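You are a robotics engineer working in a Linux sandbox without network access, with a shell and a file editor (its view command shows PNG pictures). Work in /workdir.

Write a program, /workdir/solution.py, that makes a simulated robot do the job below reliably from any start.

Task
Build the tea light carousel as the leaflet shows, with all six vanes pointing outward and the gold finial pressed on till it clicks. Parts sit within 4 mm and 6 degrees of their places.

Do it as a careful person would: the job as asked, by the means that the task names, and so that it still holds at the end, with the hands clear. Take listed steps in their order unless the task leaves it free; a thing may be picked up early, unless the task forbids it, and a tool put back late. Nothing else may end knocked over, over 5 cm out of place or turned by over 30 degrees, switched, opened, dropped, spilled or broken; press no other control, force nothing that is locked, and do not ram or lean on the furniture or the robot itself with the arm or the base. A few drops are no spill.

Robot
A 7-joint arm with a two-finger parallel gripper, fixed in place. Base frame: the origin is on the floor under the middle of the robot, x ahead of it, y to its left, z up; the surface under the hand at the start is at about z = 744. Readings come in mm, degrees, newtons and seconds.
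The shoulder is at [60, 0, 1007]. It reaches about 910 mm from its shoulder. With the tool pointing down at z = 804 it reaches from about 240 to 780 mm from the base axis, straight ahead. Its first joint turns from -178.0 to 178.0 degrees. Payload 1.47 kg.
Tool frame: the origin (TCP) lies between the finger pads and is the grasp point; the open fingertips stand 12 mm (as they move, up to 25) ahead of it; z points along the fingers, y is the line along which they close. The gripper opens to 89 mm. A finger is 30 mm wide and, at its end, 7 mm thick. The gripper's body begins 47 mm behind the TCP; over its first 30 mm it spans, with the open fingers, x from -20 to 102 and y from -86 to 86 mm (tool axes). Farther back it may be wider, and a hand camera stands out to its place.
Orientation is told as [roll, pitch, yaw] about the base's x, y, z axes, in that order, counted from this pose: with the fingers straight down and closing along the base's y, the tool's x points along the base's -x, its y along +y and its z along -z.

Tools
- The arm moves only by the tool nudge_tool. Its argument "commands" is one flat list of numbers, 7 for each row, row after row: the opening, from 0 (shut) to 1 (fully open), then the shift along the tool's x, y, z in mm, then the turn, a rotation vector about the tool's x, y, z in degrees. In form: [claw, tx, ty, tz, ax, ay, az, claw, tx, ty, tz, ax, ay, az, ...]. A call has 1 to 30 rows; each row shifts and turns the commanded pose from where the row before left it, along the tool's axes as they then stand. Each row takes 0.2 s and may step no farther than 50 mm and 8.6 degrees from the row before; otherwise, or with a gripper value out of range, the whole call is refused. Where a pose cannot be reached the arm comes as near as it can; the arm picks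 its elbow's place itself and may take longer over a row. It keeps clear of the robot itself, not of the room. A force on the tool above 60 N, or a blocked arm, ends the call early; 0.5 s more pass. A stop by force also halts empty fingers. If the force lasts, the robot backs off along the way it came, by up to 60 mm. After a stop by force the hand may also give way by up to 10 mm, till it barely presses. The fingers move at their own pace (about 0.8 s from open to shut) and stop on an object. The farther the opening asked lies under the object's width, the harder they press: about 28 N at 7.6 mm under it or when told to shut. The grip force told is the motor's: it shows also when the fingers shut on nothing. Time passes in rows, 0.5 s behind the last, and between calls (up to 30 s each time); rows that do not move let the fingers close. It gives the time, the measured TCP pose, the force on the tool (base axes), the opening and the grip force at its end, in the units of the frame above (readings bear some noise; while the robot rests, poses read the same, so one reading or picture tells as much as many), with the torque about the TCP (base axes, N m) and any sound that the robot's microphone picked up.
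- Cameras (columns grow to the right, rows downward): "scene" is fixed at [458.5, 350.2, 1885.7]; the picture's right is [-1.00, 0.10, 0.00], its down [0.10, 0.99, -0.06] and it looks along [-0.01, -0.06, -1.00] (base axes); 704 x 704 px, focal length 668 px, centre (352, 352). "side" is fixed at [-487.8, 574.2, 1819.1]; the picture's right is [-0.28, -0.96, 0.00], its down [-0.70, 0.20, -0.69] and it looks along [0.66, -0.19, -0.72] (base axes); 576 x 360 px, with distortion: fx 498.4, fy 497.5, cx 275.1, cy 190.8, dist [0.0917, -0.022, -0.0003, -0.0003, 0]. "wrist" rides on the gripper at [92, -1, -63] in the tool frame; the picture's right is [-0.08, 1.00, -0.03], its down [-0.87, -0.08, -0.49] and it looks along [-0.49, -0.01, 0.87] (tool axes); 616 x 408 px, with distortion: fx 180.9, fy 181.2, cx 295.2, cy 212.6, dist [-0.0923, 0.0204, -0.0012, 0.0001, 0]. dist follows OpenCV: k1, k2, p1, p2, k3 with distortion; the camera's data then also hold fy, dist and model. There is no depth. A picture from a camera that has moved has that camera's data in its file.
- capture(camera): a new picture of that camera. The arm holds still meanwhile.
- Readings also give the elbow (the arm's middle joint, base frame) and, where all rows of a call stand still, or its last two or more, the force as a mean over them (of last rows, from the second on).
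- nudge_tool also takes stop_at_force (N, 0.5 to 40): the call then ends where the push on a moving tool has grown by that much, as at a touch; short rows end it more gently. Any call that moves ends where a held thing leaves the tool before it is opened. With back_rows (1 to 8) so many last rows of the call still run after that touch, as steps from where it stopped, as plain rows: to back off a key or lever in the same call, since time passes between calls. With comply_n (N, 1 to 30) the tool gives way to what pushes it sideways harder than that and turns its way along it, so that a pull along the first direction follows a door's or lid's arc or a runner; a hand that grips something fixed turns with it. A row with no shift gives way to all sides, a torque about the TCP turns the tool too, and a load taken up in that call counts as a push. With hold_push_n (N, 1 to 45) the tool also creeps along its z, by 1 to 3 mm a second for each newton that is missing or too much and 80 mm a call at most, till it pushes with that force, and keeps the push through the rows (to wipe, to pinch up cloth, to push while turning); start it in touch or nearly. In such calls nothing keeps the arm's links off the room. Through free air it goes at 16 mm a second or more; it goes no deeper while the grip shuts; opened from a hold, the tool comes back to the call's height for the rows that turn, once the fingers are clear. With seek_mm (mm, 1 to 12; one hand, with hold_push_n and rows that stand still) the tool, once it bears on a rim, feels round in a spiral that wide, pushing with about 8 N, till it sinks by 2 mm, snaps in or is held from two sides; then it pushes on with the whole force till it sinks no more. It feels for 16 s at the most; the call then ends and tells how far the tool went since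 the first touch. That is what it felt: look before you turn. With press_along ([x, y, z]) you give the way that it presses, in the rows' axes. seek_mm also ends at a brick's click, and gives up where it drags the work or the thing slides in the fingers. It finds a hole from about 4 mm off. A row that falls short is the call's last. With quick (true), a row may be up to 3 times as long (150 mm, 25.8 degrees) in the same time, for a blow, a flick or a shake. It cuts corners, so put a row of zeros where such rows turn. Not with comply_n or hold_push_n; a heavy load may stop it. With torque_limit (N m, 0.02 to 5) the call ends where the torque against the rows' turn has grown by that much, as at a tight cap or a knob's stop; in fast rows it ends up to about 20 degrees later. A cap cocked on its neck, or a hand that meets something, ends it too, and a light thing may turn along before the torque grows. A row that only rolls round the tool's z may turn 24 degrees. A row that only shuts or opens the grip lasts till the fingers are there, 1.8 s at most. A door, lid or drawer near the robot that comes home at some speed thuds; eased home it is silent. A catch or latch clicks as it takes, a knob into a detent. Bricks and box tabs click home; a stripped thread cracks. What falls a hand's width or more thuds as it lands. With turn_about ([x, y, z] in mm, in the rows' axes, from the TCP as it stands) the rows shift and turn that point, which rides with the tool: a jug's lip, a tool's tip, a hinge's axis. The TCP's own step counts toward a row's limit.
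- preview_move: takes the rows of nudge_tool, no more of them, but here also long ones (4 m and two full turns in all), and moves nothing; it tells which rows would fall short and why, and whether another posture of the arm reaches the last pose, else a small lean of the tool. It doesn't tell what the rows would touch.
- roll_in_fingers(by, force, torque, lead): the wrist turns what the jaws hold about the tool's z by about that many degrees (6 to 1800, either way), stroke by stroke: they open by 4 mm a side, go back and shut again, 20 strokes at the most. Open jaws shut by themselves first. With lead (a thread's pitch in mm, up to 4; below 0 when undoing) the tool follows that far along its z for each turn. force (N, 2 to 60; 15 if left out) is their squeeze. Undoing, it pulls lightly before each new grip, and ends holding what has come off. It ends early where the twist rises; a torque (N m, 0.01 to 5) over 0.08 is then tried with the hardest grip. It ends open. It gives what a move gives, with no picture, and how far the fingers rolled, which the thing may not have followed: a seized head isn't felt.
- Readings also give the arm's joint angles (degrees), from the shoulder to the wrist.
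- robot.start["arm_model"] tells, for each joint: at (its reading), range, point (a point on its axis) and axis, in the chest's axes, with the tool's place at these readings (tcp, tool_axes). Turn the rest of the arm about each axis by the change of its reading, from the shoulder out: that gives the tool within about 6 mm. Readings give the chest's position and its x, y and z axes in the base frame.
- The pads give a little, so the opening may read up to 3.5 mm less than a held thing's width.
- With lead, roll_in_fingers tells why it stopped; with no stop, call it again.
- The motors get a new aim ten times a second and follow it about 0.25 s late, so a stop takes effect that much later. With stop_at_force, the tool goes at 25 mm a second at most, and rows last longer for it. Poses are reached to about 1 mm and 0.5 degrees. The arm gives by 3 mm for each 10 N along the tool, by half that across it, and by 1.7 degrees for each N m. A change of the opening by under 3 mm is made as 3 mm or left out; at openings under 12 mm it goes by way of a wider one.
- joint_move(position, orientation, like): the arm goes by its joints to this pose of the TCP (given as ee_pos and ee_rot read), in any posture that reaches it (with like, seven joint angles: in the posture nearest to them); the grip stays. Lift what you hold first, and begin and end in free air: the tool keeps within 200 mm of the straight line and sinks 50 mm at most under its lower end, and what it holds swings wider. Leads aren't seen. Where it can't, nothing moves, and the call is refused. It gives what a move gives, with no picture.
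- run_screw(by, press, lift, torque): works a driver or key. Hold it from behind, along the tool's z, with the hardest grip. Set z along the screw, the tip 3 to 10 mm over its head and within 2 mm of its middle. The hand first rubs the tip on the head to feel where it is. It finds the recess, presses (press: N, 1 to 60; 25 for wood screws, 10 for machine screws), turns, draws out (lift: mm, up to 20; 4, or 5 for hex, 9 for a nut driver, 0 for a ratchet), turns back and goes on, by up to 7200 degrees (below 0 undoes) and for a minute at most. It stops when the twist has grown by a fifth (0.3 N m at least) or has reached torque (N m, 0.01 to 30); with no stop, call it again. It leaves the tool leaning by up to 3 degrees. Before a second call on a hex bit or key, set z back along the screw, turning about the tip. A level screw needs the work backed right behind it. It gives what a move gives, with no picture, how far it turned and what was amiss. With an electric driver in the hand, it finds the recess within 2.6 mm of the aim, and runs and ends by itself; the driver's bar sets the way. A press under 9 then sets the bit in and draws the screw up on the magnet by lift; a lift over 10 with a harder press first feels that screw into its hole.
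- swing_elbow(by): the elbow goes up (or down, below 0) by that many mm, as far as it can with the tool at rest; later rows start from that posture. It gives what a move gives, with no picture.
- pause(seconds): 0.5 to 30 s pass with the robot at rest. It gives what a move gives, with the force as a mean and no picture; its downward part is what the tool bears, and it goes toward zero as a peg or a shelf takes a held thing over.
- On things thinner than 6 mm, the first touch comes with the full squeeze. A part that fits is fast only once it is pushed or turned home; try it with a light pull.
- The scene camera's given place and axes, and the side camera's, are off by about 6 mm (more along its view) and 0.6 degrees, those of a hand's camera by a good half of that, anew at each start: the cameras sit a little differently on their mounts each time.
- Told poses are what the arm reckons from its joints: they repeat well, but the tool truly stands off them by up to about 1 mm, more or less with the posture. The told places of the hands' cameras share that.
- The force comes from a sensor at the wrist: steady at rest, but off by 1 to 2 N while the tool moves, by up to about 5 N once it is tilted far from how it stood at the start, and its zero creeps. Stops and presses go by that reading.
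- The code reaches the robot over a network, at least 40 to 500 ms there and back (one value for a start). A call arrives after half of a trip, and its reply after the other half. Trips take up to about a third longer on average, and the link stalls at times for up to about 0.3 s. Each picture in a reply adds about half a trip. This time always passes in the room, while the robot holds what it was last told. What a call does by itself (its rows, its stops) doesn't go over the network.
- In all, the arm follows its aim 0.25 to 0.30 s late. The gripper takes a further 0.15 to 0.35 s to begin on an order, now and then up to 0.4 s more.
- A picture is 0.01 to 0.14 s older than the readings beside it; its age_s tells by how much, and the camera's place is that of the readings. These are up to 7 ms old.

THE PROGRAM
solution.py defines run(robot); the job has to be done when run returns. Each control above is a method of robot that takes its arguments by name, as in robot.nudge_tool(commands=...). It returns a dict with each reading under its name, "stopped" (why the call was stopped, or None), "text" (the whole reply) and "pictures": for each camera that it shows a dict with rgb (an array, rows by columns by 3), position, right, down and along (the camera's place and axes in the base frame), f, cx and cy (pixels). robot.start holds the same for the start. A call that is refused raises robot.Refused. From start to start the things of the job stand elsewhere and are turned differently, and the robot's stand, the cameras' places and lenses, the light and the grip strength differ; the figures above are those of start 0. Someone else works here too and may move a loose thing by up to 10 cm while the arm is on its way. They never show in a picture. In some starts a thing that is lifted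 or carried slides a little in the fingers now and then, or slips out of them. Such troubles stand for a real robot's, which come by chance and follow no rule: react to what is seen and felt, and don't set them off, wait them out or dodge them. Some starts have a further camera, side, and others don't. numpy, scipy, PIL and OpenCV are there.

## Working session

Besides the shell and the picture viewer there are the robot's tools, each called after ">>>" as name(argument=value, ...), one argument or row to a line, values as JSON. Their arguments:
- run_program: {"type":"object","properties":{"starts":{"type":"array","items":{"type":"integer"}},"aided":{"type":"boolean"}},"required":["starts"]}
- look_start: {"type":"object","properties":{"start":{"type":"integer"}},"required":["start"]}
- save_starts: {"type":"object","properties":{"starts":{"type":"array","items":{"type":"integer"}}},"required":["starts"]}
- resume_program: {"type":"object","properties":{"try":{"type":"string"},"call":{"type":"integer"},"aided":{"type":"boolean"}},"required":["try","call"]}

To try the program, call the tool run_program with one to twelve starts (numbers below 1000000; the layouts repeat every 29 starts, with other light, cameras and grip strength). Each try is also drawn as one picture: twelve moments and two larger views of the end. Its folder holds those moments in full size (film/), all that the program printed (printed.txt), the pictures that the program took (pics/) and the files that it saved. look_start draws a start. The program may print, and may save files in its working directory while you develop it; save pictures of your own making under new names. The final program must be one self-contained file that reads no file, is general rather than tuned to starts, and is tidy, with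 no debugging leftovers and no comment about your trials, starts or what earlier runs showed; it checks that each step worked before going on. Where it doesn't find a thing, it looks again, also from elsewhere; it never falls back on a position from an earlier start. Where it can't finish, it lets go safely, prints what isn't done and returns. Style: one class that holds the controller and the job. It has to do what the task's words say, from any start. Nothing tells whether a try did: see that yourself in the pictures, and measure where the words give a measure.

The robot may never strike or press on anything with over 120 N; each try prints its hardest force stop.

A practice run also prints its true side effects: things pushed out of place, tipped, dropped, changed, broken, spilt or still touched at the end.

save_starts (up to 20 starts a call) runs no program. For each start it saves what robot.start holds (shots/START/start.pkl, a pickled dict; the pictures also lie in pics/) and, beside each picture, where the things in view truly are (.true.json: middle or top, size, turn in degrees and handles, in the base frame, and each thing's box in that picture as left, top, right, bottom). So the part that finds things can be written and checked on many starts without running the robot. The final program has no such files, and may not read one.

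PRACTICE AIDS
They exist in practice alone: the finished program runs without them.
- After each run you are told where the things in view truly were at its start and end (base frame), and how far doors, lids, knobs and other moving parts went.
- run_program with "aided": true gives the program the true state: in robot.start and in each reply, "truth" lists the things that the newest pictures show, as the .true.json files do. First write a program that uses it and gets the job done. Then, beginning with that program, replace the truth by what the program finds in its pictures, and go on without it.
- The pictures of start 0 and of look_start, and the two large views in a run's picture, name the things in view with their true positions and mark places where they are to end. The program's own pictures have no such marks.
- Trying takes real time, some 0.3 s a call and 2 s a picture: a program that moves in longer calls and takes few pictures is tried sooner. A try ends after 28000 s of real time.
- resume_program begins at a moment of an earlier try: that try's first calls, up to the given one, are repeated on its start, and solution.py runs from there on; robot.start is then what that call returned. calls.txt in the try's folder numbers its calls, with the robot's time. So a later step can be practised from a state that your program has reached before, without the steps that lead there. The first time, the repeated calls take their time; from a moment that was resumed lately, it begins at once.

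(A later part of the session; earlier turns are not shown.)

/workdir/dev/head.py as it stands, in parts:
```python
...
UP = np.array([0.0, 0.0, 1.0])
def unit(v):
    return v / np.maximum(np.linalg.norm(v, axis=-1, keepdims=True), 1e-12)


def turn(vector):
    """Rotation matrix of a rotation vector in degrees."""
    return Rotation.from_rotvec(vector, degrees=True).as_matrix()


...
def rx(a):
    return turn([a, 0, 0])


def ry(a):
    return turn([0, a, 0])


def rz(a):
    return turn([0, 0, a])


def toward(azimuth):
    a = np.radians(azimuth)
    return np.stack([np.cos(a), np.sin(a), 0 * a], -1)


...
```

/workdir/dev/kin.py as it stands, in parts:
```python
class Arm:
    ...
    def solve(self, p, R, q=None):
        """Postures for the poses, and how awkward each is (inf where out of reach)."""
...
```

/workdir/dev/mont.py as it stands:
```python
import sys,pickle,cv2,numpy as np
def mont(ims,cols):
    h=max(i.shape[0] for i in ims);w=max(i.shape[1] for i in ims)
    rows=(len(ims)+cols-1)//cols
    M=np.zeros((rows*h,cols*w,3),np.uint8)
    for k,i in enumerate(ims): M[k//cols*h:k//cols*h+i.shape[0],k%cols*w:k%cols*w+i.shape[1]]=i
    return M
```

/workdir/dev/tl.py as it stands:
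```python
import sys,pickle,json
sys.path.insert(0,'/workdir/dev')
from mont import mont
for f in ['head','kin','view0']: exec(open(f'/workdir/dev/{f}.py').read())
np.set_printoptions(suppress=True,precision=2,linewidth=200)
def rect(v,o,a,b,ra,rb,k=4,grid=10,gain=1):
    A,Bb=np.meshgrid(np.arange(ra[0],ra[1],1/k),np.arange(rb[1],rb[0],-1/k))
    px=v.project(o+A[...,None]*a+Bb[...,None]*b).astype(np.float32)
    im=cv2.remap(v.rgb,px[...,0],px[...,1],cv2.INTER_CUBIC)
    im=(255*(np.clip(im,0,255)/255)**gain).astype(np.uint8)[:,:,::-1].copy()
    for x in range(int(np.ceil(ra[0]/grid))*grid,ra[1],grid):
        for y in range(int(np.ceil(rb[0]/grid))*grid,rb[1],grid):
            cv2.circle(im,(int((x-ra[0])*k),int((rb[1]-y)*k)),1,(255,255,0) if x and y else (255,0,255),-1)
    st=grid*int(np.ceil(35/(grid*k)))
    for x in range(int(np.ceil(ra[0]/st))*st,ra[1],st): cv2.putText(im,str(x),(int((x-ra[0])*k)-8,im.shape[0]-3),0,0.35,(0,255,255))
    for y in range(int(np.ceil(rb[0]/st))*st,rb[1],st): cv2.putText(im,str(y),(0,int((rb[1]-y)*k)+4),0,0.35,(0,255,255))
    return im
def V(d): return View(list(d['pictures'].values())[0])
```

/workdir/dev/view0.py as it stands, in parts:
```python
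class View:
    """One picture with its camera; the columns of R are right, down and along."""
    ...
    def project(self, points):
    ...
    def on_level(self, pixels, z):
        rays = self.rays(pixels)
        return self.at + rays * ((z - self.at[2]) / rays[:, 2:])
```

View /workdir/v/a.png

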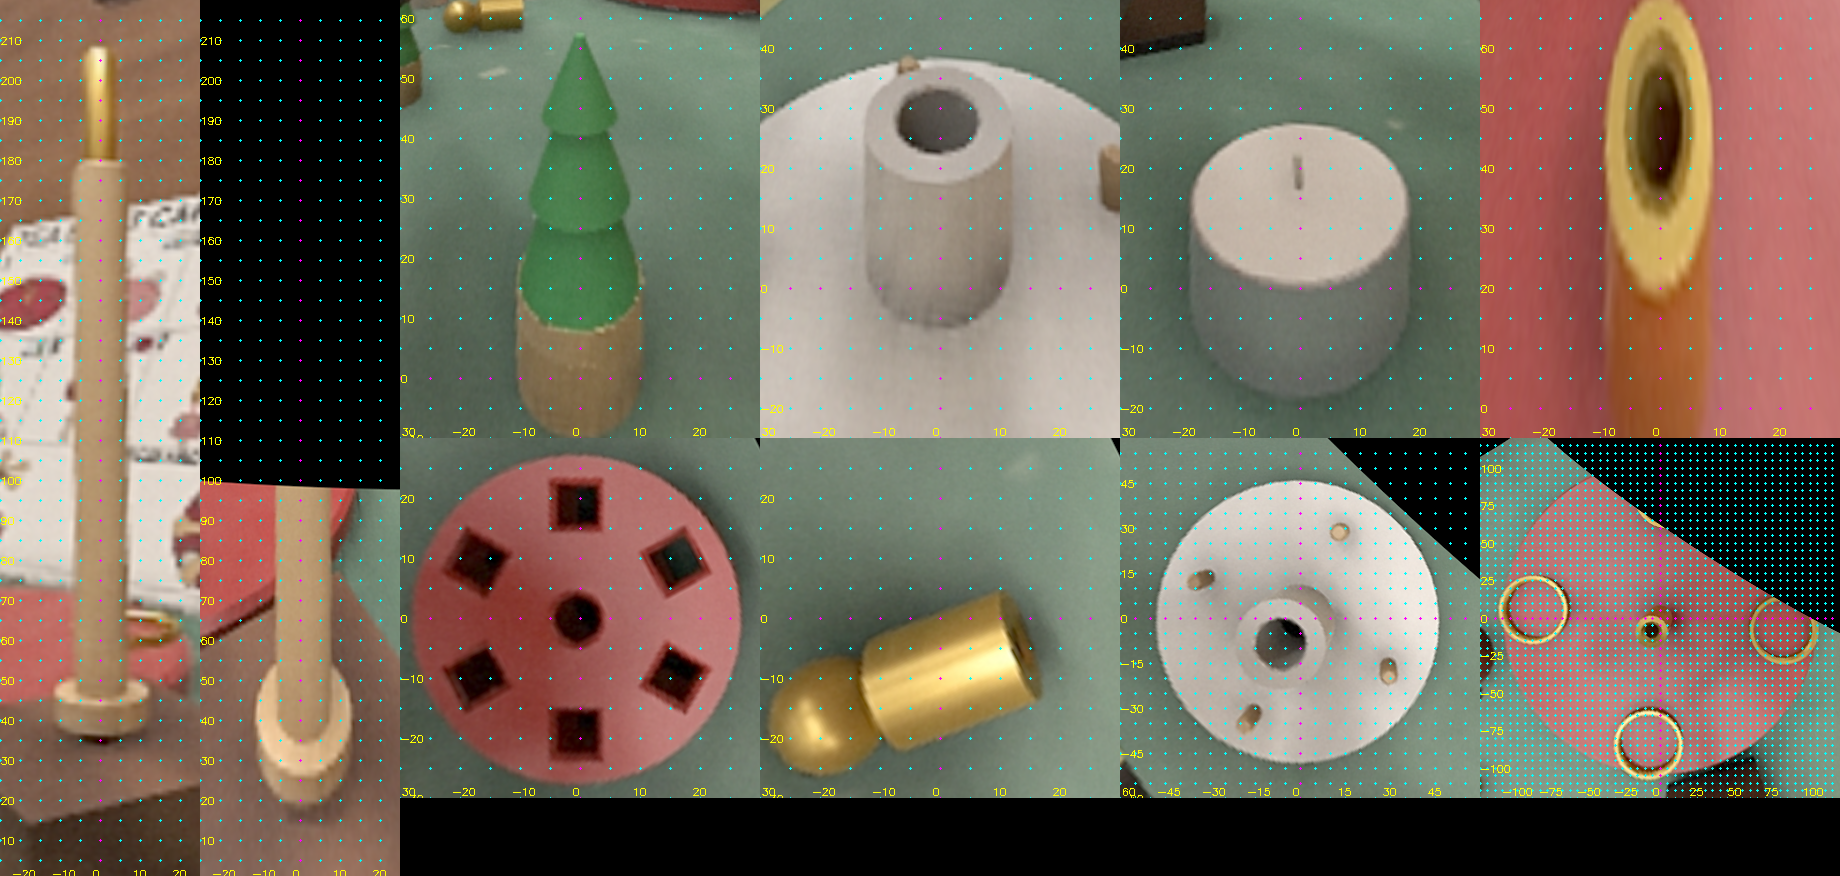

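```bash
cd /workdir; cat > dev/geom.py <<'E'
class Pose:
    """A place and axes; poses chain with @."""

    def __init__(self, p=(0, 0, 0), R=None):
        self.p = np.array(p, float)
        self.R = np.eye(3) if R is None else np.array(R, float)

    def __matmul__(self, other):
        return Pose(self.p + self.R @ other.p, self.R @ other.R)

    def __call__(self, points):
        return np.asarray(points, float) @ self.R.T + self.p

    def inv(self):
        return Pose(-self.p @ self.R, self.R.T)

    def shifted(self, by):
        return Pose(self.p + by, self.R)

    def raised(self, by):
        return self.shifted(by * UP)

    def twisted(self, twist):
        """Shifted by twist[:3] and turned about its own place by twist[3:], in outer axes."""
        return Pose(self.p + twist[:3], turn(twist[3:]) @ self.R)


class Solid:
    """A convex body lofted through polygons, with points along its edges."""

    def __init__(self, rings, paint, pitch=2.0, mark=False):
        rings = np.array(rings, float)
        self.rings, self.paint, self.pitch, self.mark = rings, paint, pitch, mark
        self.corners = rings.reshape(-1, 3)
        middle = self.corners.mean(0)
        after = np.roll(rings, -1, 1)

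        def outward(normals, at):
            return unit(normals) * np.sign(((at - middle) * normals).sum(-1, keepdims=True))

        sides = outward(np.cross(after[1:] - rings[:-1], rings[1:] - after[:-1]), rings[:-1])
        ends = rings[[0, -1]]
        caps = outward(np.cross(ends, np.roll(ends, -1, 1)).sum(1), ends[:, 0])
        self.normals = np.vstack([sides.reshape(-1, 3), caps])
        self.offsets = (self.normals * np.vstack([rings[:-1].reshape(-1, 3), ends[:, 0]])).sum(1)
        tiers = np.concatenate([np.broadcast_to(caps[0], sides[:1].shape), sides,
                                np.broadcast_to(caps[1], sides[:1].shape)])
        around = np.stack([rings, after, tiers[:-1], tiers[1:]], 2)
        along = np.stack([rings[:-1], rings[1:], sides, np.roll(sides, 1, 1)], 2)
        if mark:
            edges = around[-1][:, [0, 1, 3, 3]]
        else:
            edges = np.vstack([around.reshape(-1, 4, 3), along.reshape(-1, 4, 3)])
        counts = np.maximum(1, (np.linalg.norm(edges[:, 1] - edges[:, 0], axis=1) / pitch + 0.437).astype(int))
        share = np.concatenate([(np.arange(n) + 0.5) / n for n in counts])[:, None]
        a, b, left, right = np.repeat(edges, counts, 0).transpose(1, 0, 2)
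        self.edges = np.stack([a + share * (b - a), unit(b - a), left, right], 1)

    def placed(self, pose):
        return Solid(pose(self.rings), self.paint, self.pitch, self.mark)

    def distance(self, points):
        return (points @ self.normals.T - self.offsets).max(-1)

    def hides(self, points, eye, grow):
        """Which points this body, grown by so much, hides from the eye."""
        start = points @ self.normals.T - self.offsets - grow
        slope = (eye - points) @ self.normals.T
        at = -start / np.where(np.abs(slope) < 1e-9, 1e-9, slope)
        enters = np.where(slope <= -1e-9, at, 0).max(1, initial=0)
        leaves = np.where(slope > -1e-9, at, 1).min(1, initial=1)
        return enters < leaves


def lathe(profile, paint, at=(0, 0), sides=None, **more):
    """A round body from (radius, height) pairs."""
    sides = sides or int(np.clip(10 * np.sqrt(max(r for r, _ in profile)) + 0.37, 16, 96))
    circle = toward(np.arange(sides) * 360 / sides)
    return Solid([r * circle + [at[0], at[1], z] for r, z in profile], paint, **more)


def prism(outline, low, high, paint, **more):
    return Solid([[(x, y, z) for x, y in outline] for z in (low, high)], paint, **more)


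def box(xs, ys, zs, paint, **more):
    return prism([(xs[0], ys[0]), (xs[1], ys[0]), (xs[1], ys[1]), (xs[0], ys[1])], *zs, paint, **more)


def round_hole(radius, z, at=(0, 0)):
    return lathe([(radius, z - 0.1), (radius, z)], "hole", at, mark=True)


def square_hole(x, half, z):
    return box((x - half, x + half), (-half, half), (z - 0.1, z), "hole", mark=True)


class Shape:
    """A union of convex bodies, with the rims of its holes as marks."""

    def __init__(self, parts, scale=1.0):
        parts = [Solid(s.rings * scale, s.paint, s.pitch * scale, s.mark) for s in parts]
        self.solids = [s for s in parts if not s.mark]
        self.edges = np.vstack([s.edges for s in parts])
        self.paints = np.concatenate([[s.paint] * len(s.edges) for s in parts])
        fold = (self.edges[:, 2] * self.edges[:, 3]).sum(1)
        self.sharp = (fold < 0.82) | (self.paints == "hole")
        self.corners = np.vstack([s.corners for s in self.solids])
        self.middle = (self.corners.min(0) + self.corners.max(0)) / 2
        self.radius = np.linalg.norm(self.corners - self.middle, axis=1).max()

    def hides(self, points, eye, grow):
        hidden = np.zeros(len(points), bool)
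        for solid in self.solids:
            hidden[~hidden] = solid.hides(points[~hidden], eye, grow)
        return hidden

    def seen_edges(self, pose, view, blockers=()):
        """Indices of the edge points that show as lines in the view."""
        eye = pose.inv()(view.at)
        facing = ((eye - self.edges[:, :1]) * self.edges[:, 2:]).sum(2) > 0
        index = np.flatnonzero(np.where(self.sharp, facing.any(1), facing[:, 0] != facing[:, 1]))
        index = index[view.shows(pose(self.edges[index, 0]))]
        index = index[~self.hides(self.edges[index, 0], eye, -0.12)]
        for shape, place in blockers:
            local = place.inv()
            index = index[~shape.hides((local @ pose)(self.edges[index, 0]), local(view.at), 1.2)]
        return index
E
cat >> dev/view0.py <<'E'

    def shows(self, points, border=4):
        c = (points - self.at) @ self.R
        pixels = self.project(points)
        size = np.array(self.rgb.shape[1::-1])
        return (c[..., 2] > 8) & ((pixels >= border) & (pixels < size - 1 - border)).all(-1)
E
cat > dev/fit0.py <<'E'
def sample(image, pixels):
    """Bilinear values of an image at pixels of any array shape."""
    flat = np.asarray(pixels, np.float32).reshape(-1, 2)
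    padded = np.zeros((-(-max(len(flat), 1) // 1024) * 1024, 2), np.float32)
    padded[:len(flat)] = flat
    values = cv2.remap(image, padded.reshape(-1, 1024, 2), None, cv2.INTER_LINEAR, borderMode=cv2.BORDER_REPLICATE)
    return values.reshape(len(padded), -1)[:len(flat)].reshape(np.shape(pixels)[:-1] + image.shape[2:])


def match_edges(view, points, tangents, reach):
    """For model edge points: the picture's edge nearby, the edge's normal, and a weight."""
    pixels = view.project(points)
    run = view.project(points + 0.2 * tangents) - pixels
    along = unit(run)
    across = along[:, ::-1] * [1, -1]
    span = np.ceil(2 * reach + 1.5)
    steps = np.arange(-span, span + 0.1, 0.5)
    grid = (pixels[:, None, None] + steps[:, None, None] * across[:, None, None]
            + np.array([-1.0, 0, 1])[:, None] * along[:, None, None])
    colours = sample(view.rgb, grid).mean(2)
    change = colours[:, 2:] - colours[:, :-2]
    grey = change.mean(2, keepdims=True)
    slope = np.sqrt(grey[..., 0] ** 2 + 2 * ((change - grey) ** 2).sum(2))
    steps = steps[2:-2]
    before, here, after = slope[:, :-2], slope[:, 1:-1], slope[:, 2:]
    merit = np.where((here >= before) & (here > after), here / (here + 15), 0) * np.exp(-0.5 * (steps / reach) ** 2)
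    rows, best = np.arange(len(points)), merit.argmax(1)
    a, b, c = before[rows, best], here[rows, best], after[rows, best]
    offset = steps[best] + 0.25 * np.clip((c - a) / np.maximum(2 * b - a - c, 1e-6), -1, 1)
    weight = np.clip((b - 3) / 9, 0, 1) * (merit[rows, best] > 0)
    pairs = cKDTree(pixels).query_pairs(4.0, output_type="ndarray")
    i, j = pairs.T
    apart = np.abs(((pixels[i] - pixels[j]) * across[i]).sum(1))
    crowded = (np.abs((along[i] * along[j]).sum(1)) > 0.9) & (apart > 0.8) & (apart < 2.8)
    weight[np.unique(pairs[crowded])] *= 0.2
    return pixels + offset[:, None] * across, across, weight
E
cat > dev/dims.py <<'E'
exec(open('/workdir/dev/tl.py').read())
for f in ['geom','fit0']: exec(open(f'/workdir/dev/{f}.py').read())
import copy
def ball(r,z): return [(max(r*np.cos(a),0.05),z+r*np.sin(a)) for a in np.radians(np.arange(-90,91,15))]
M={}
M['base']=(dict(R=112,R2=108,h0=16,h=20,rr=86,ro=23,ri=20,rh=24,so=9,si=5.5,sh=50),lambda d:[lathe([(d['R'],0),(d['R'],d['h0']),(d['R2'],d['h'])],'red'),lathe([(d['so'],d['h']),(d['so'],d['sh'])],'gold'),round_hole(d['si'],d['sh'])]+sum([[lathe([(d['ro'],d['h']),(d['ro'],d['rh'])],'gold',d['rr']*toward(a)),round_hole(d['ri'],d['rh'],d['rr']*toward(a))] for a in (0,90,180,270)],[]),[595,297,-5])
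M['tea']=(dict(r=19,h=16),lambda d:[lathe([(d['r'],0),(d['r'],d['h'])],'white')],[708,19,0])
M['tt']=(dict(R=49,t=6,b=12.5,h=28,bi=7.2,pr=35,p=2.7,ph=15),lambda d:[lathe([(d['R'],0),(d['R'],d['t'])],'white'),lathe([(d['b'],d['t']),(d['b'],d['h'])],'white'),round_hole(d['bi'],d['h'])]+[lathe([(d['p'],d['t']),(d['p'],d['ph']-1),(d['p']-0.6,d['ph'])],'wood',d['pr']*toward(a)) for a in (0,90,180,270)],[270,366,-26])
M['hub']=(dict(R=28.5,h=16,c=4.3,hr=19.5,hh=4.2),lambda d:[lathe([(d['R'],0),(d['R'],d['h'])],'red'),round_hole(d['c'],d['h'])]+[square_hole(d['hr'],d['hh'],d['h']).placed(Pose(R=rz(a))) for a in range(0,360,60)],[434,263,150])
M['tree']=(dict(r=11,h=16,a0=10.5,a1=6.5,z1=28,b0=8.7,b1=4.8,z2=42,c0=6.4,z3=58),lambda d:[lathe([(d['r'],0),(d['r'],d['h'])],'wood'),lathe([(d['a0'],d['h']),(d['a1'],d['z1'])],'green'),lathe([(d['b0'],d['z1']),(d['b1'],d['z2'])],'green'),lathe([(d['c0'],d['z2']),(0.6,d['z3'])],'green')],[494,-21,0])
M['fin']=(dict(r=9.5,l=25.5,b=9.5,z=33),lambda d:[s.placed(Pose([-13,0,d['r']],ry(90))) for s in [lathe([(d['r'],0),(d['r'],d['l'])],'gold'),lathe(ball(d['b'],d['z']),'gold')]],[438,161,200])
M['spin']=(dict(c=12,z0=40,z1=46,r=6.8,z2=181,p=3.6,z3=211),lambda d:[lathe([(d['c'],d['z0']),(d['c'],d['z1'])],'wood'),lathe([(d['r'],d['z1']),(d['r'],d['z2']-2),(d['r']-1,d['z2'])],'wood'),lathe([(d['p'],d['z2']),(d['p'],d['z3']-2),(d['p']-1,d['z3'])],'gold')],[642,141,0])
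def vane(d): return [box((-d['b'],d['e']),(-d['w'],d['w']),(-d['h'],d['h']),'wood'),box((-d['p'],d['p']),(-d['p'],d['p']),(-d['pl'],-d['h']),'wood'),prism([(d['x0'],-d['y0']),(d['x1'],-d['y1']),(d['x2'],-d['y2']),(d['x2'],d['y2']),(d['x1'],d['y1']),(d['x0'],d['y0'])],-d['t'],d['t'],'wood').placed(Pose([0,0,d['bz']],rx(d['a'])))]
vd=dict(b=5,e=35,w=5,h=5,p=3,pl=17,x0=31,y0=8,x1=88,y1=24,x2=100,y2=15,t=1.3,bz=0,a=35)
M['vane']=(vd,vane,None)
def corr(v,x):
    w=copy.copy(v);w.at=v.at+v.R@x[:3];w.R=v.R@turn(x[3:]);return w
def draw(v,sh,pose,k=3,found=None,blk=()):
    i=sh.seen_edges(pose,v,blk);px=v.project(pose(sh.edges[i,0]))
    lo=np.maximum(px.min(0)-8,0).astype(int);hi=(px.max(0)+8).astype(int)
    im=v.rgb[lo[1]:hi[1],lo[0]:hi[0],::-1];k=min(440/im.shape[1],330/im.shape[0])
    im=cv2.resize((255*(im/255)**0.75).astype(np.uint8),None,fx=k,fy=k,interpolation=cv2.INTER_CUBIC)
    for p in px: cv2.circle(im,tuple((((p-lo+0.5)*k-0.5)*16).astype(int)),12,(255,255,0),-1,cv2.LINE_AA,4)
    return im
def bundle(jobs,cam,s,fitcam=True,reaches=(5,4,3,2,2,1.5,1.5,1,1,1),vs=(0.3,0.08)):
    # jobs: dict(name,d,fn,pose,views,sig(6))
    for it,reach in enumerate(reaches):
        n=6;
        for j in jobs:
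            j.setdefault('vx',np.zeros((len(j['views']),6))); j.setdefault('d0',dict(j['d'])); j.setdefault('tw',np.zeros(6)); j['o']=n; n+=6+len(j['d'])+6*len(j['views'])
        H=np.zeros((n,n));g=np.zeros(n)
        def prior(o,x,sig):
            k=np.arange(o,o+len(x));H[k,k]+=1/np.array(sig,float)**2;g[k]+=-np.array(x)/np.array(sig,float)**2
        prior(0,cam if fitcam else np.zeros(6),[4,4,4,.5,.5,.5] if fitcam else [1e-4]*6)
        for j in jobs:
            d=j['d'];o=j['o'];sh=Shape(j['fn'](d),s);j['sh']=sh;pose=j['pose'];nd=len(d)
            D=[Shape(j['fn']({**d,k:d[k]+1e-5}),s).edges[:,0] for k in d]
            prior(o,j['tw'],j['sig']);prior(o+6,[d[k]-j['d0'][k] for k in d],[1e-3 if it<2 else 1.5]*nd)
            j['rms']=[]
            for vi,v0 in enumerate(j['views']):
                x=cam+j['vx'][vi];v=corr(v0,x);ov=o+6+nd+6*vi;prior(ov,j['vx'][vi],[vs[0]]*3+[vs[1]]*3)
                i=sh.seen_edges(pose,v);P=pose(sh.edges[i,0])
                f,nr,w=match_edges(v,P,sh.edges[i,1]@pose.R.T,reach)
                px=v.project(P);r=((f-px)*nr).sum(1);w=w/(1+(r/(0.5*reach))**2)**2
                j['rms'].append(np.sqrt((w*r*r).sum()/w.sum()))
                J=np.zeros((len(P),n))
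                for k in range(6):
                    e=np.eye(6)[k]*1e-3
                    J[:,k]=J[:,ov+k]=((corr(v0,x+e).project(P)-px)*nr).sum(1)/1e-3
                    J[:,o+k]=((v.project(pose.twisted(e)(sh.edges[i,0]))-px)*nr).sum(1)/1e-3
                for k in range(nd): J[:,o+6+k]=((v.project(pose(D[k][i]))-px)*nr).sum(1)/1e-5
                w=w/0.7**2;H+=J.T@(J*w[:,None]);g+=J.T@(w*r)
        dx=np.linalg.solve(H,g);cam=cam+dx[:6]
        for j in jobs:
            o=j['o'];nd=len(j['d']);j['pose']=j['pose'].twisted(dx[o:o+6]);j['tw']+=dx[o:o+6]
            for k,key in enumerate(j['d']): j['d'][key]+=dx[o+6+k]
            j['vx']+=dx[o+6+nd:o+6+nd+6*len(j['views'])].reshape(-1,6)
    print('cam',cam,'+-',np.sqrt(np.diag(np.linalg.inv(H))[:6]))
    for j in jobs: print(j['name'],j['pose'].p,Rotation.from_matrix(j['pose'].R).as_euler('xyz',degrees=True),{k:round(float(x),2) for k,x in j['d'].items()},np.array(j['rms']),'vx',np.abs(j['vx'][:,:3]).max().round(2))
    return cam
if __name__=='__main__':
    S=pickle.load(open('runs/004_start4/shots.pkl','rb'))
    jobs=[]
    for nm,(d,fn,p) in M.items():
        if p: jobs.append(dict(name=nm,d=dict(d),fn=fn,pose=Pose([p[0],p[1],730.3],rz(p[2])),views=[V(x) for n,x in S if n==nm],sig=[5,5,.3,.01,.01,10]))
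    cam=bundle(jobs,np.zeros(6),0.987)
    cv2.imwrite('v/a.png',mont([draw(corr(j['views'][k],cam+j['vx'][k]),j['sh'],j['pose']) for j in jobs for k in ((0,2) if j['name'] not in('tea','spin') else (2,))],4))
E
time python3 dev/dims.py
```

```text
cam [-0.19 -1.54 -3.15 -0.4  -0.1   0.02] +- [0.12 0.2  0.52 0.04 0.05 0.06]
base [594.52 297.97 730.35] [ 0.    0.   -4.63] {'R': 110.39, 'R2': 109.29, 'h0': 17.96, 'h': 19.48, 'rr': 84.98, 'ro': 23.06, 'ri': 20.5, 'rh': 24.35, 'so': 8.98, 'si': 5.92, 'sh': 49.45} [0.21 0.22 0.21] vx 0.21
tea [708.11  19.99 730.36] [-0.    0.    4.15] {'r': 18.91, 'h': 15.17} [0.23 0.22 0.25] vx 0.22
tt [269.5  366.07 730.19] [  0.     0.   -25.99] {'R': 48.69, 't': 5.84, 'b': 12.96, 'h': 27.47, 'bi': 7.48, 'pr': 34.8, 'p': 2.88, 'ph': 14.51} [0.22 0.19 0.21] vx 0.18
hub [434.24 263.76 730.19] [  0.     0.   149.84] {'R': 28.44, 'h': 15.71, 'c': 3.99, 'hr': 19.9, 'hh': 4.62} [0.2 0.2 0.2] vx 0.1
tree [494.07 -20.83 730.26] [-0.   -0.   -2.82] {'r': 10.9, 'h': 15.74, 'a0': 10.44, 'a1': 6.32, 'z1': 29.46, 'b0': 8.88, 'b1': 3.96, 'z2': 43.38, 'c0': 6.73, 'z3': 57.63} [0.18 0.28 0.18] vx 0.13
fin [440.03 162.   730.21] [  -0.      0.   -159.79] {'r': 9.87, 'l': 27.52, 'b': 9.63, 'z': 35.05} [0.22 0.19 0.21] vx 0.13
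spin [642.47 140.76 730.35] [ 0.   -0.    5.78] {'c': 11.96, 'z0': 39.97, 'z1': 46.9, 'r': 6.95, 'z2': 181.51, 'p': 3.86, 'z3': 210.88} [0.23 0.23 0.23 0.21 0.2 ] vx 0.14
real	0m4.573s
user	0m8.190s
sys	0m0.184s
```

View /workdir/v/a.png

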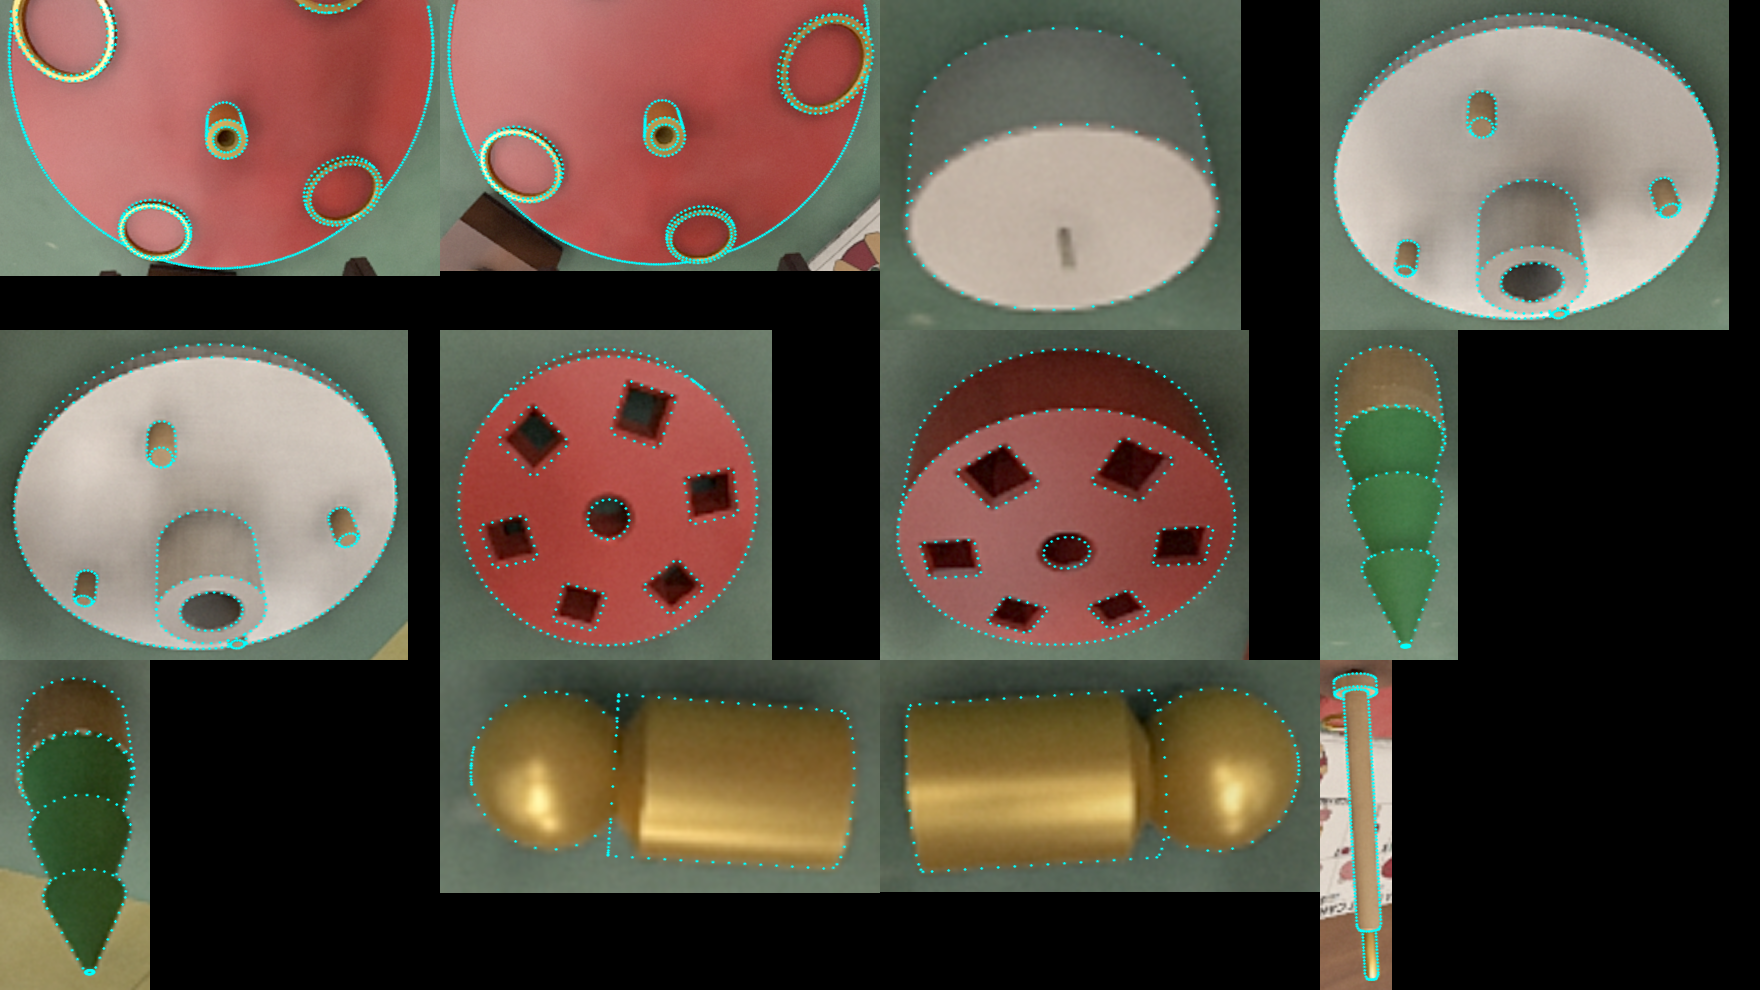

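```bash
cd /workdir; cat > dev/dims2.py <<'E'
__name__='x'
exec(open('/workdir/dev/dims.py').read())
S=pickle.load(open('runs/004_start4/shots.pkl','rb'));S3=pickle.load(open('runs/003_start4/shots.pkl','rb'))
cam=np.array([-0.19,-1.54,-3.15,-0.4,-0.1,0.02])
def top(v,c,z,ra,rb,k,yaw=0):
    o=np.array([*c,730+z]);return rect(v,o,toward(yaw),toward(yaw+90),ra,rb,k=k,grid=5 if k>3 else 20,gain=0.7)
ims=[top(corr(V(S3[3][1]),cam),(124,578),8,(-60,60),(-35,35),5,-70),top(corr(V(S[14][1]),cam),(238,503),8,(-60,60),(-35,35),5,31),top(corr(V(S[14][1]),cam),(400,555),22,(-150,150),(-87,88),2,-50)]
for i in (41,43,45):
    d=S[i][1];p,R=d['pose'];v=corr(V(d),cam);h=d['w']/2;t=np.sqrt(55**2-(h-9)**2)-29.9
    sh=Shape([box((-15,15),(sg*h,sg*(h+6.5)),(t-41,t),'k') for sg in(1,-1)]+[box((-8,8),(sg*(h+6),sg*(h+13)),(t-41,t-12),'k') for sg in(1,-1)])
    v.rgb=255*(v.rgb/255)**0.6
    if i==41: sh=Shape(sh.solids[::2])
    ims.append(draw(v,sh,Pose(p,R)))
cv2.imwrite('v/a.png',mont(ims,3))
E
python3 dev/dims2.py
```

```text
(no output)
```

View /workdir/v/a.png

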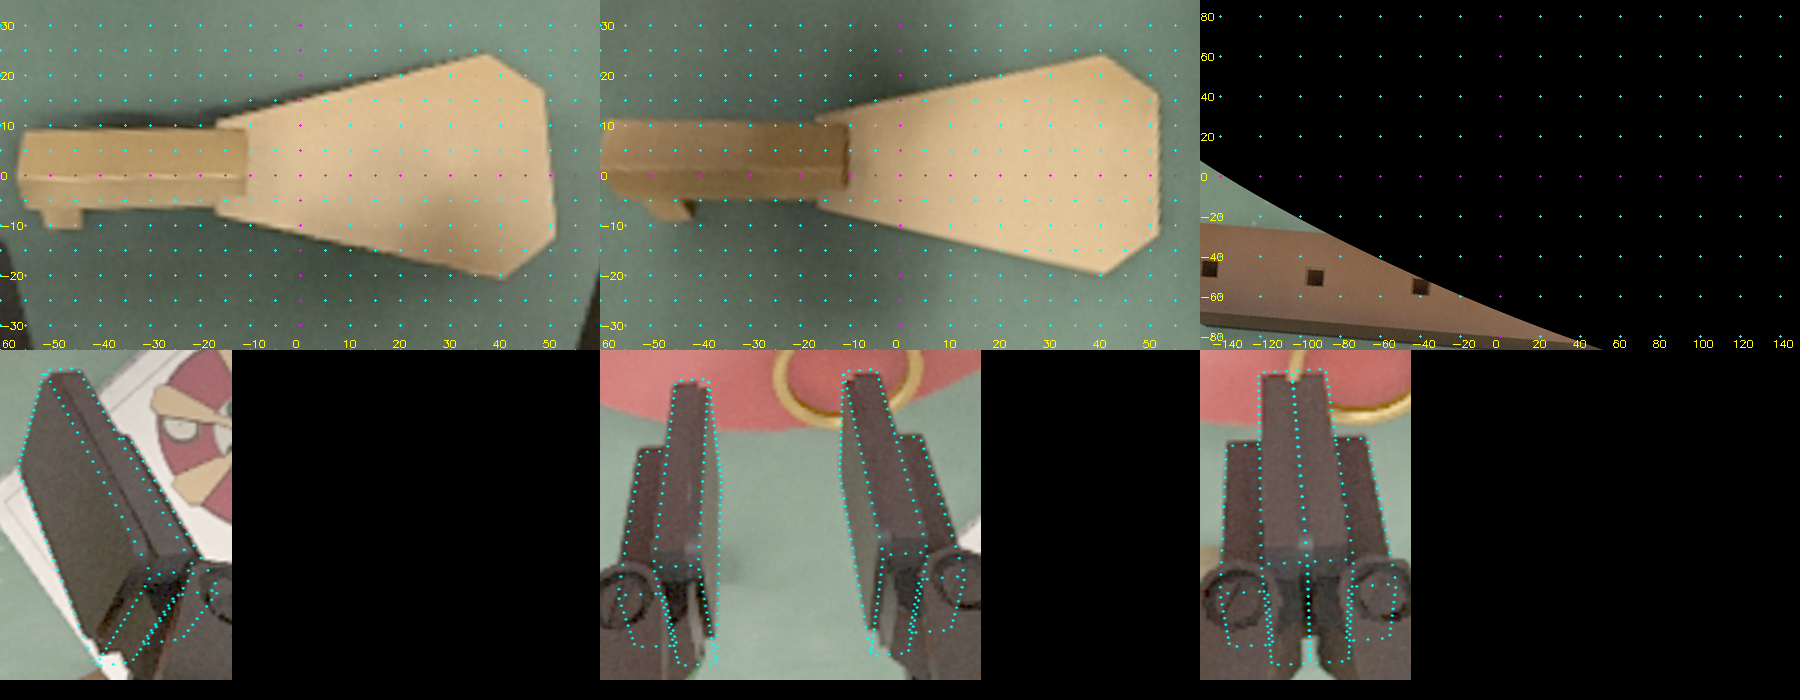

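```bash
cd /workdir; cat > dev/dims3.py <<'E'
__name__='x'
exec(open('/workdir/dev/dims.py').read())
S=pickle.load(open('runs/004_start4/shots.pkl','rb'));S3=pickle.load(open('runs/003_start4/shots.pkl','rb'))
cam=np.array([-0.19,-1.54,-3.15,-0.4,-0.1,0.02])
vd.update(b=6,e=35,x0=30,y0=9,x1=86,y1=22.5,x2=98,y2=15)
M['fin']=(dict(r=10,l=24,l2=27.5,r2=6,b=9.6,z=35,m=5),lambda d:[s.placed(Pose([-13,0,d['r']],ry(90))) for s in [lathe([(d['r'],0),(d['r'],d['l']),(d['r2'],d['l2'])],'gold'),lathe(ball(d['b'],d['z']),'gold')]],[440,162,200])
M['hub']=(dict(R=28.5,h=16,c=4.3,hr=20,hh=4.6,hi=3.5,zi=14.5),lambda d:[lathe([(d['R'],0),(d['R'],d['h'])],'red'),round_hole(d['c'],d['h'])]+[square_hole(d['hr'],d[k],d[z]).placed(Pose(R=rz(a))) for a in range(0,360,60) for k,z in (('hh','h'),('hi','zi'))],[434,263,150])
M['base'][0].update(R=112,R2=110,h0=16,rr=85)
jobs=[]
for nm,(d,fn,p) in M.items():
    if p: jobs.append(dict(name=nm,d=dict(d),fn=fn,pose=Pose([p[0],p[1],730.2],rz(p[2])),views=[V(x) for n,x in S if n==nm]+([V(S[i][1]) for i in(17,22,24,34,35)] if nm=='base' else []),sig=[5,5,.3,.01,.01,10]))
def vj(nm,c,yaw,roll,pitch,z,views): jobs.append(dict(name=nm,d=dict(vd),fn=vane,pose=Pose(np.array([*c,z])-45*toward(yaw),rz(yaw)@ry(pitch)@rx(roll)),views=views,sig=[5,5,5,5,5,5]))
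vj('v30',(237,504.5),31,-30,8,746,[V(x) for n,x in S if n=='vane'])
vj('v40',(125.5,578.5),-70,-40,8,745,[V(x) for n,x in S3[:6]])
cam=bundle(jobs,cam,0.987,reaches=(5,4,4,3,3,2,2,1.5,1.5,1,1,1))
J={j['name']:j for j in jobs}
cv2.imwrite('v/a.png',mont([draw(corr(J[n]['views'][k],cam+J[n]['vx'][k]),J[n]['sh'],J[n]['pose']) for n,k in [('v30',0),('v30',3),('v40',4),('v40',5),('base',3),('base',4),('hub',1),('fin',1)]],4))
E
python3 dev/dims3.py
```

```text
cam [-0.24 -1.35 -3.51 -0.32 -0.06 -0.05] +- [0.09 0.13 0.24 0.03 0.04 0.04]
base [594.55 298.16 730.77] [ 0.01 -0.   -4.5 ] {'R': 111.76, 'R2': 109.36, 'h0': 15.8, 'h': 19.03, 'rr': 85.05, 'ro': 23.1, 'ri': 20.66, 'rh': 23.81, 'so': 9.0, 'si': 5.94, 'sh': 48.81} [0.21 0.21 0.2  0.25 0.29 0.24 0.25 0.18] vx 0.31
tea [708.17  19.95 730.28] [-0.    0.    4.81] {'r': 18.92, 'h': 15.35} [0.26 0.2  0.26] vx 0.23
tt [269.51 366.07 730.12] [  0.    -0.   -25.91] {'R': 48.84, 't': 5.87, 'b': 12.99, 'h': 27.62, 'bi': 7.5, 'pr': 34.91, 'p': 2.89, 'ph': 14.57} [0.21 0.19 0.21] vx 0.16
hub [434.28 263.75 730.09] [  0.     0.   149.92] {'R': 28.54, 'h': 15.79, 'c': 3.94, 'hr': 19.97, 'hh': 4.65, 'hi': 3.5, 'zi': 14.5} [0.19 0.19 0.19] vx 0.1
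tree [494.09 -20.82 730.1 ] [-0.  -0.   2.3] {'r': 10.92, 'h': 16.22, 'a0': 10.64, 'a1': 5.99, 'z1': 29.7, 'b0': 8.93, 'b1': 3.95, 'z2': 43.68, 'c0': 6.76, 'z3': 57.97} [0.2  0.32 0.19] vx 0.18
fin [440.13 162.02 730.11] [  -0.      0.   -159.69] {'r': 9.91, 'l': 24.09, 'l2': 26.72, 'r2': 5.36, 'b': 9.65, 'z': 35.22, 'm': 5.0} [0.21 0.19 0.21] vx 0.09
spin [642.45 140.87 730.25] [ 0.   -0.    4.13] {'c': 12.0, 'z0': 39.85, 'z1': 46.81, 'r': 6.97, 'z2': 181.54, 'p': 3.87, 'z3': 211.02} [0.23 0.23 0.23 0.21 0.19] vx 0.13
v30 [198.09 481.8  748.5 ] [-27.8   10.04  31.12] {'b': 5.35, 'e': 36.7, 'w': 5.37, 'h': 5.74, 'p': 3.46, 'pl': 18.64, 'x0': 31.02, 'y0': 9.03, 'x1': 87.76, 'y1': 22.86, 'x2': 99.5, 'y2': 14.81, 't': 1.04, 'bz': -0.11, 'a': 27.91} [0.21 0.17 0.2  0.22 0.18] vx 0.39
v40 [110.33 622.67 746.54] [-40.74   7.33 -70.51] {'b': 5.36, 'e': 36.73, 'w': 5.2, 'h': 5.83, 'p': 3.43, 'pl': 18.34, 'x0': 30.97, 'y0': 8.98, 'x1': 87.73, 'y1': 22.77, 'x2': 99.69, 'y2': 14.93, 't': 0.98, 'bz': -0.0, 'a': 29.81} [0.23 0.23 0.21 0.22 0.24 0.23] vx 0.23
```

View /workdir/v/a.png

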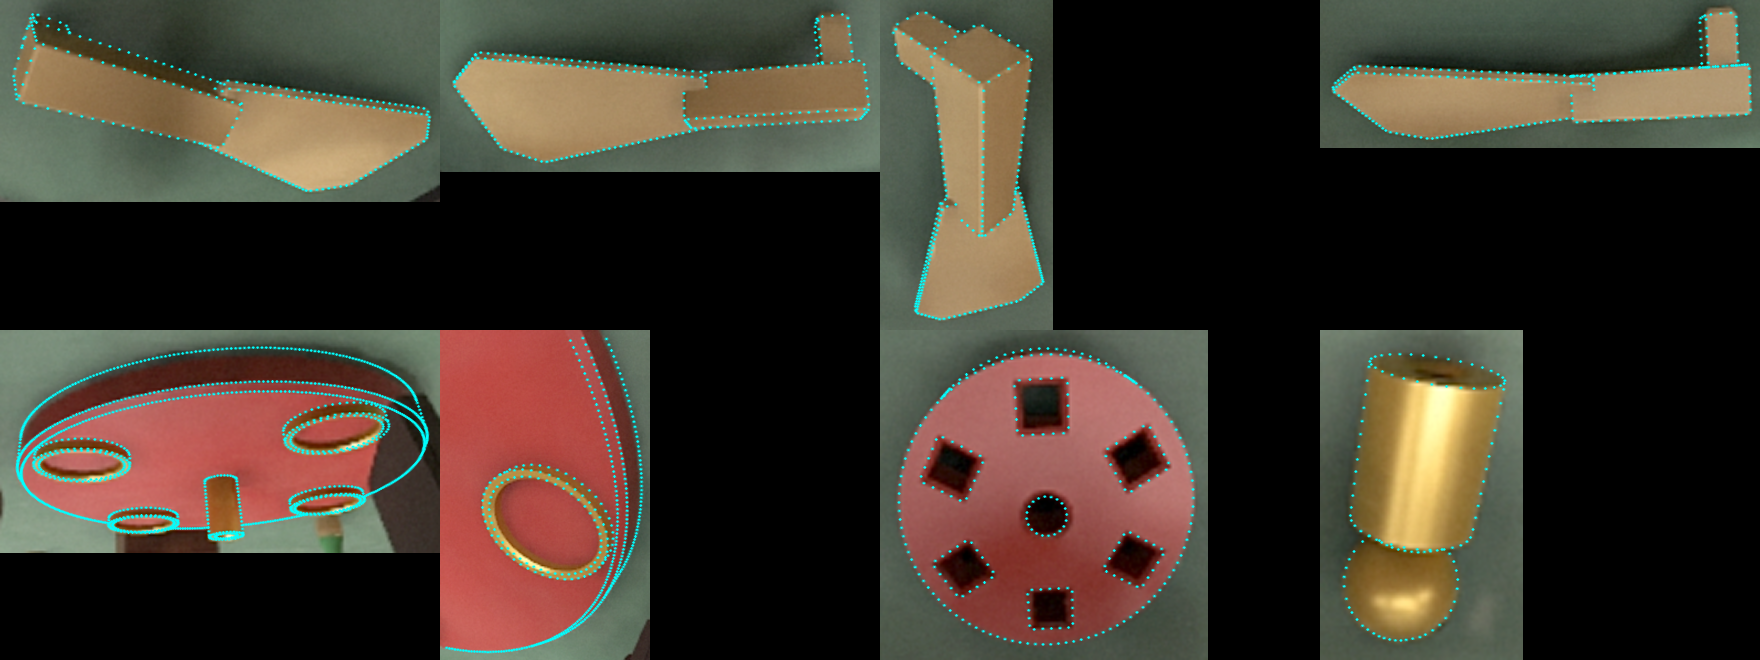

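```bash
cd /workdir; cat > dev/dims4.py <<'E'
__name__='x'
exec(open('/workdir/dev/dims.py').read())
S=pickle.load(open('runs/004_start4/shots.pkl','rb'));S3=pickle.load(open('runs/003_start4/shots.pkl','rb'))
cam=np.array([-0.24,-1.35,-3.4,-0.34,-0.07,0])
def vane(d):
    sq=lambda h,z:[(-h,-h,z),(h,-h,z),(h,h,z),(-h,h,z)]
    return [box((-d['b'],d['e']),(-d['w'],d['w']),(-d['h'],d['h']),'wood'),Solid([sq(d['p']-.7,-d['pl']),sq(d['p'],1-d['pl']),sq(d['p'],-d['h'])],'wood'),prism([(d['x0'],-d['y0']),(d['x1'],-d['y1']),(d['x2'],-d['y2']),(d['x2'],d['y2']),(d['x1'],d['y1']),(d['x0'],d['y0'])],-d['t'],d['t'],'wood').placed(Pose([0,0,d['bz']],rx(d['a'])))]
vd.update(b=5,e=37,w=5,h=6,p=3,pl=19,x0=31.4,y0=9,x1=88,y1=23,x2=100,y2=15,t=1,a=30)
jobs=[]
def vj(nm,p,e,views): jobs.append(dict(name=nm,d=dict(vd),fn=vane,pose=Pose(p,rz(e[2])@ry(e[1])@rx(e[0])),views=views,sig=[5,5,5,5,5,5]))
vj('v30',[197.7,481.6,748.5],[-29,10,31.1],[V(x) for n,x in S if n=='vane'])
vj('v40',[110.2,623,746.5],[-40.7,7.3,-70.5],[V(x) for n,x in S3[:6]])
bundle(jobs,cam,0.987,fitcam=False,reaches=(1.5,1.5,1,1,1,1,1))
st=pickle.load(open('shots/4/start.pkl','rb'));sc=View(st['pictures']['scene']);sd=View(st['pictures']['side'])
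cv2.imwrite('v/a.png',np.hstack([rect(sc,np.array([642,141,770.]),np.eye(3)[0],np.eye(3)[1],(-60,60),(-60,60),k=4),rect(V(S[0][1]),np.array([350,540,752.]),toward(-55),toward(35),(-200,200),(-80,80),k=3,grid=20)]))
# leaflet: feet on the table, top edge as long as the foot
for i,z,px in [(4,730,[(213,272),(420,214),(405,69),(169,129)]),(0,744,[(374,522),(178,369),(53,454),(305,657)]),(3,731,[(222,210),(413,212),(425,79),(195,76)]),(14,744,[(269,230),(526,215),(553,25),(245,40)]),(13,747,[(371,176),(548,302),(655,182),(434,29)])]:
    v=View(pickle.load(open(f'shots/{i}/start.pkl','rb'))['pictures']['scene'])
    a,b=v.on_level(px[:2],z);w=np.linalg.norm(a-b)
    c,d=v.on_level(px[2:],z);h=(1-w/np.linalg.norm(c-d))*(v.at[2]-z);c,d=v.on_level(px[2:],z+h)
    print(i,w,h,np.cross(unit(b-a),c-b)[2],np.cross(unit(b-a),d-a)[2])
E
python3 dev/dims4.py
```

```text
cam [-0.24 -1.35 -3.4  -0.34 -0.07  0.  ] +- [0. 0. 0. 0. 0. 0.]
v30 [197.89 481.77 748.54] [-28.09  10.02  31.05] {'b': 5.17, 'e': 36.86, 'w': 5.31, 'h': 5.81, 'p': 3.33, 'pl': 19.47, 'x0': 31.21, 'y0': 9.03, 'x1': 87.91, 'y1': 22.85, 'x2': 99.65, 'y2': 14.8, 't': 1.04, 'bz': -0.14, 'a': 28.15} [0.22 0.19 0.21 0.22 0.2 ] vx 0.46
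v40 [110.16 623.08 746.66] [-41.23   7.39 -70.52] {'b': 4.83, 'e': 37.2, 'w': 5.15, 'h': 5.85, 'p': 2.99, 'pl': 19.4, 'x0': 31.49, 'y0': 8.99, 'x1': 88.14, 'y1': 22.77, 'x2': 100.12, 'y2': 14.93, 't': 1.02, 'bz': -0.0, 'a': 30.1} [0.2  0.24 0.21 0.21 0.22 0.24] vx 0.18
4 424.1015154693385 256.32603504437964 153.57444288191846 157.17986624347316
0 422.43316089241404 255.642524322125 155.04717054822027 157.84232469679353
3 434.9503224008261 240.36025249320133 165.228190501449 166.61529286376862
14 424.7598487024916 257.31005468668644 156.28855666562185 158.69427587241756
13 422.59544391132675 265.3353954469841 144.88669003175195 152.70491170658903
```

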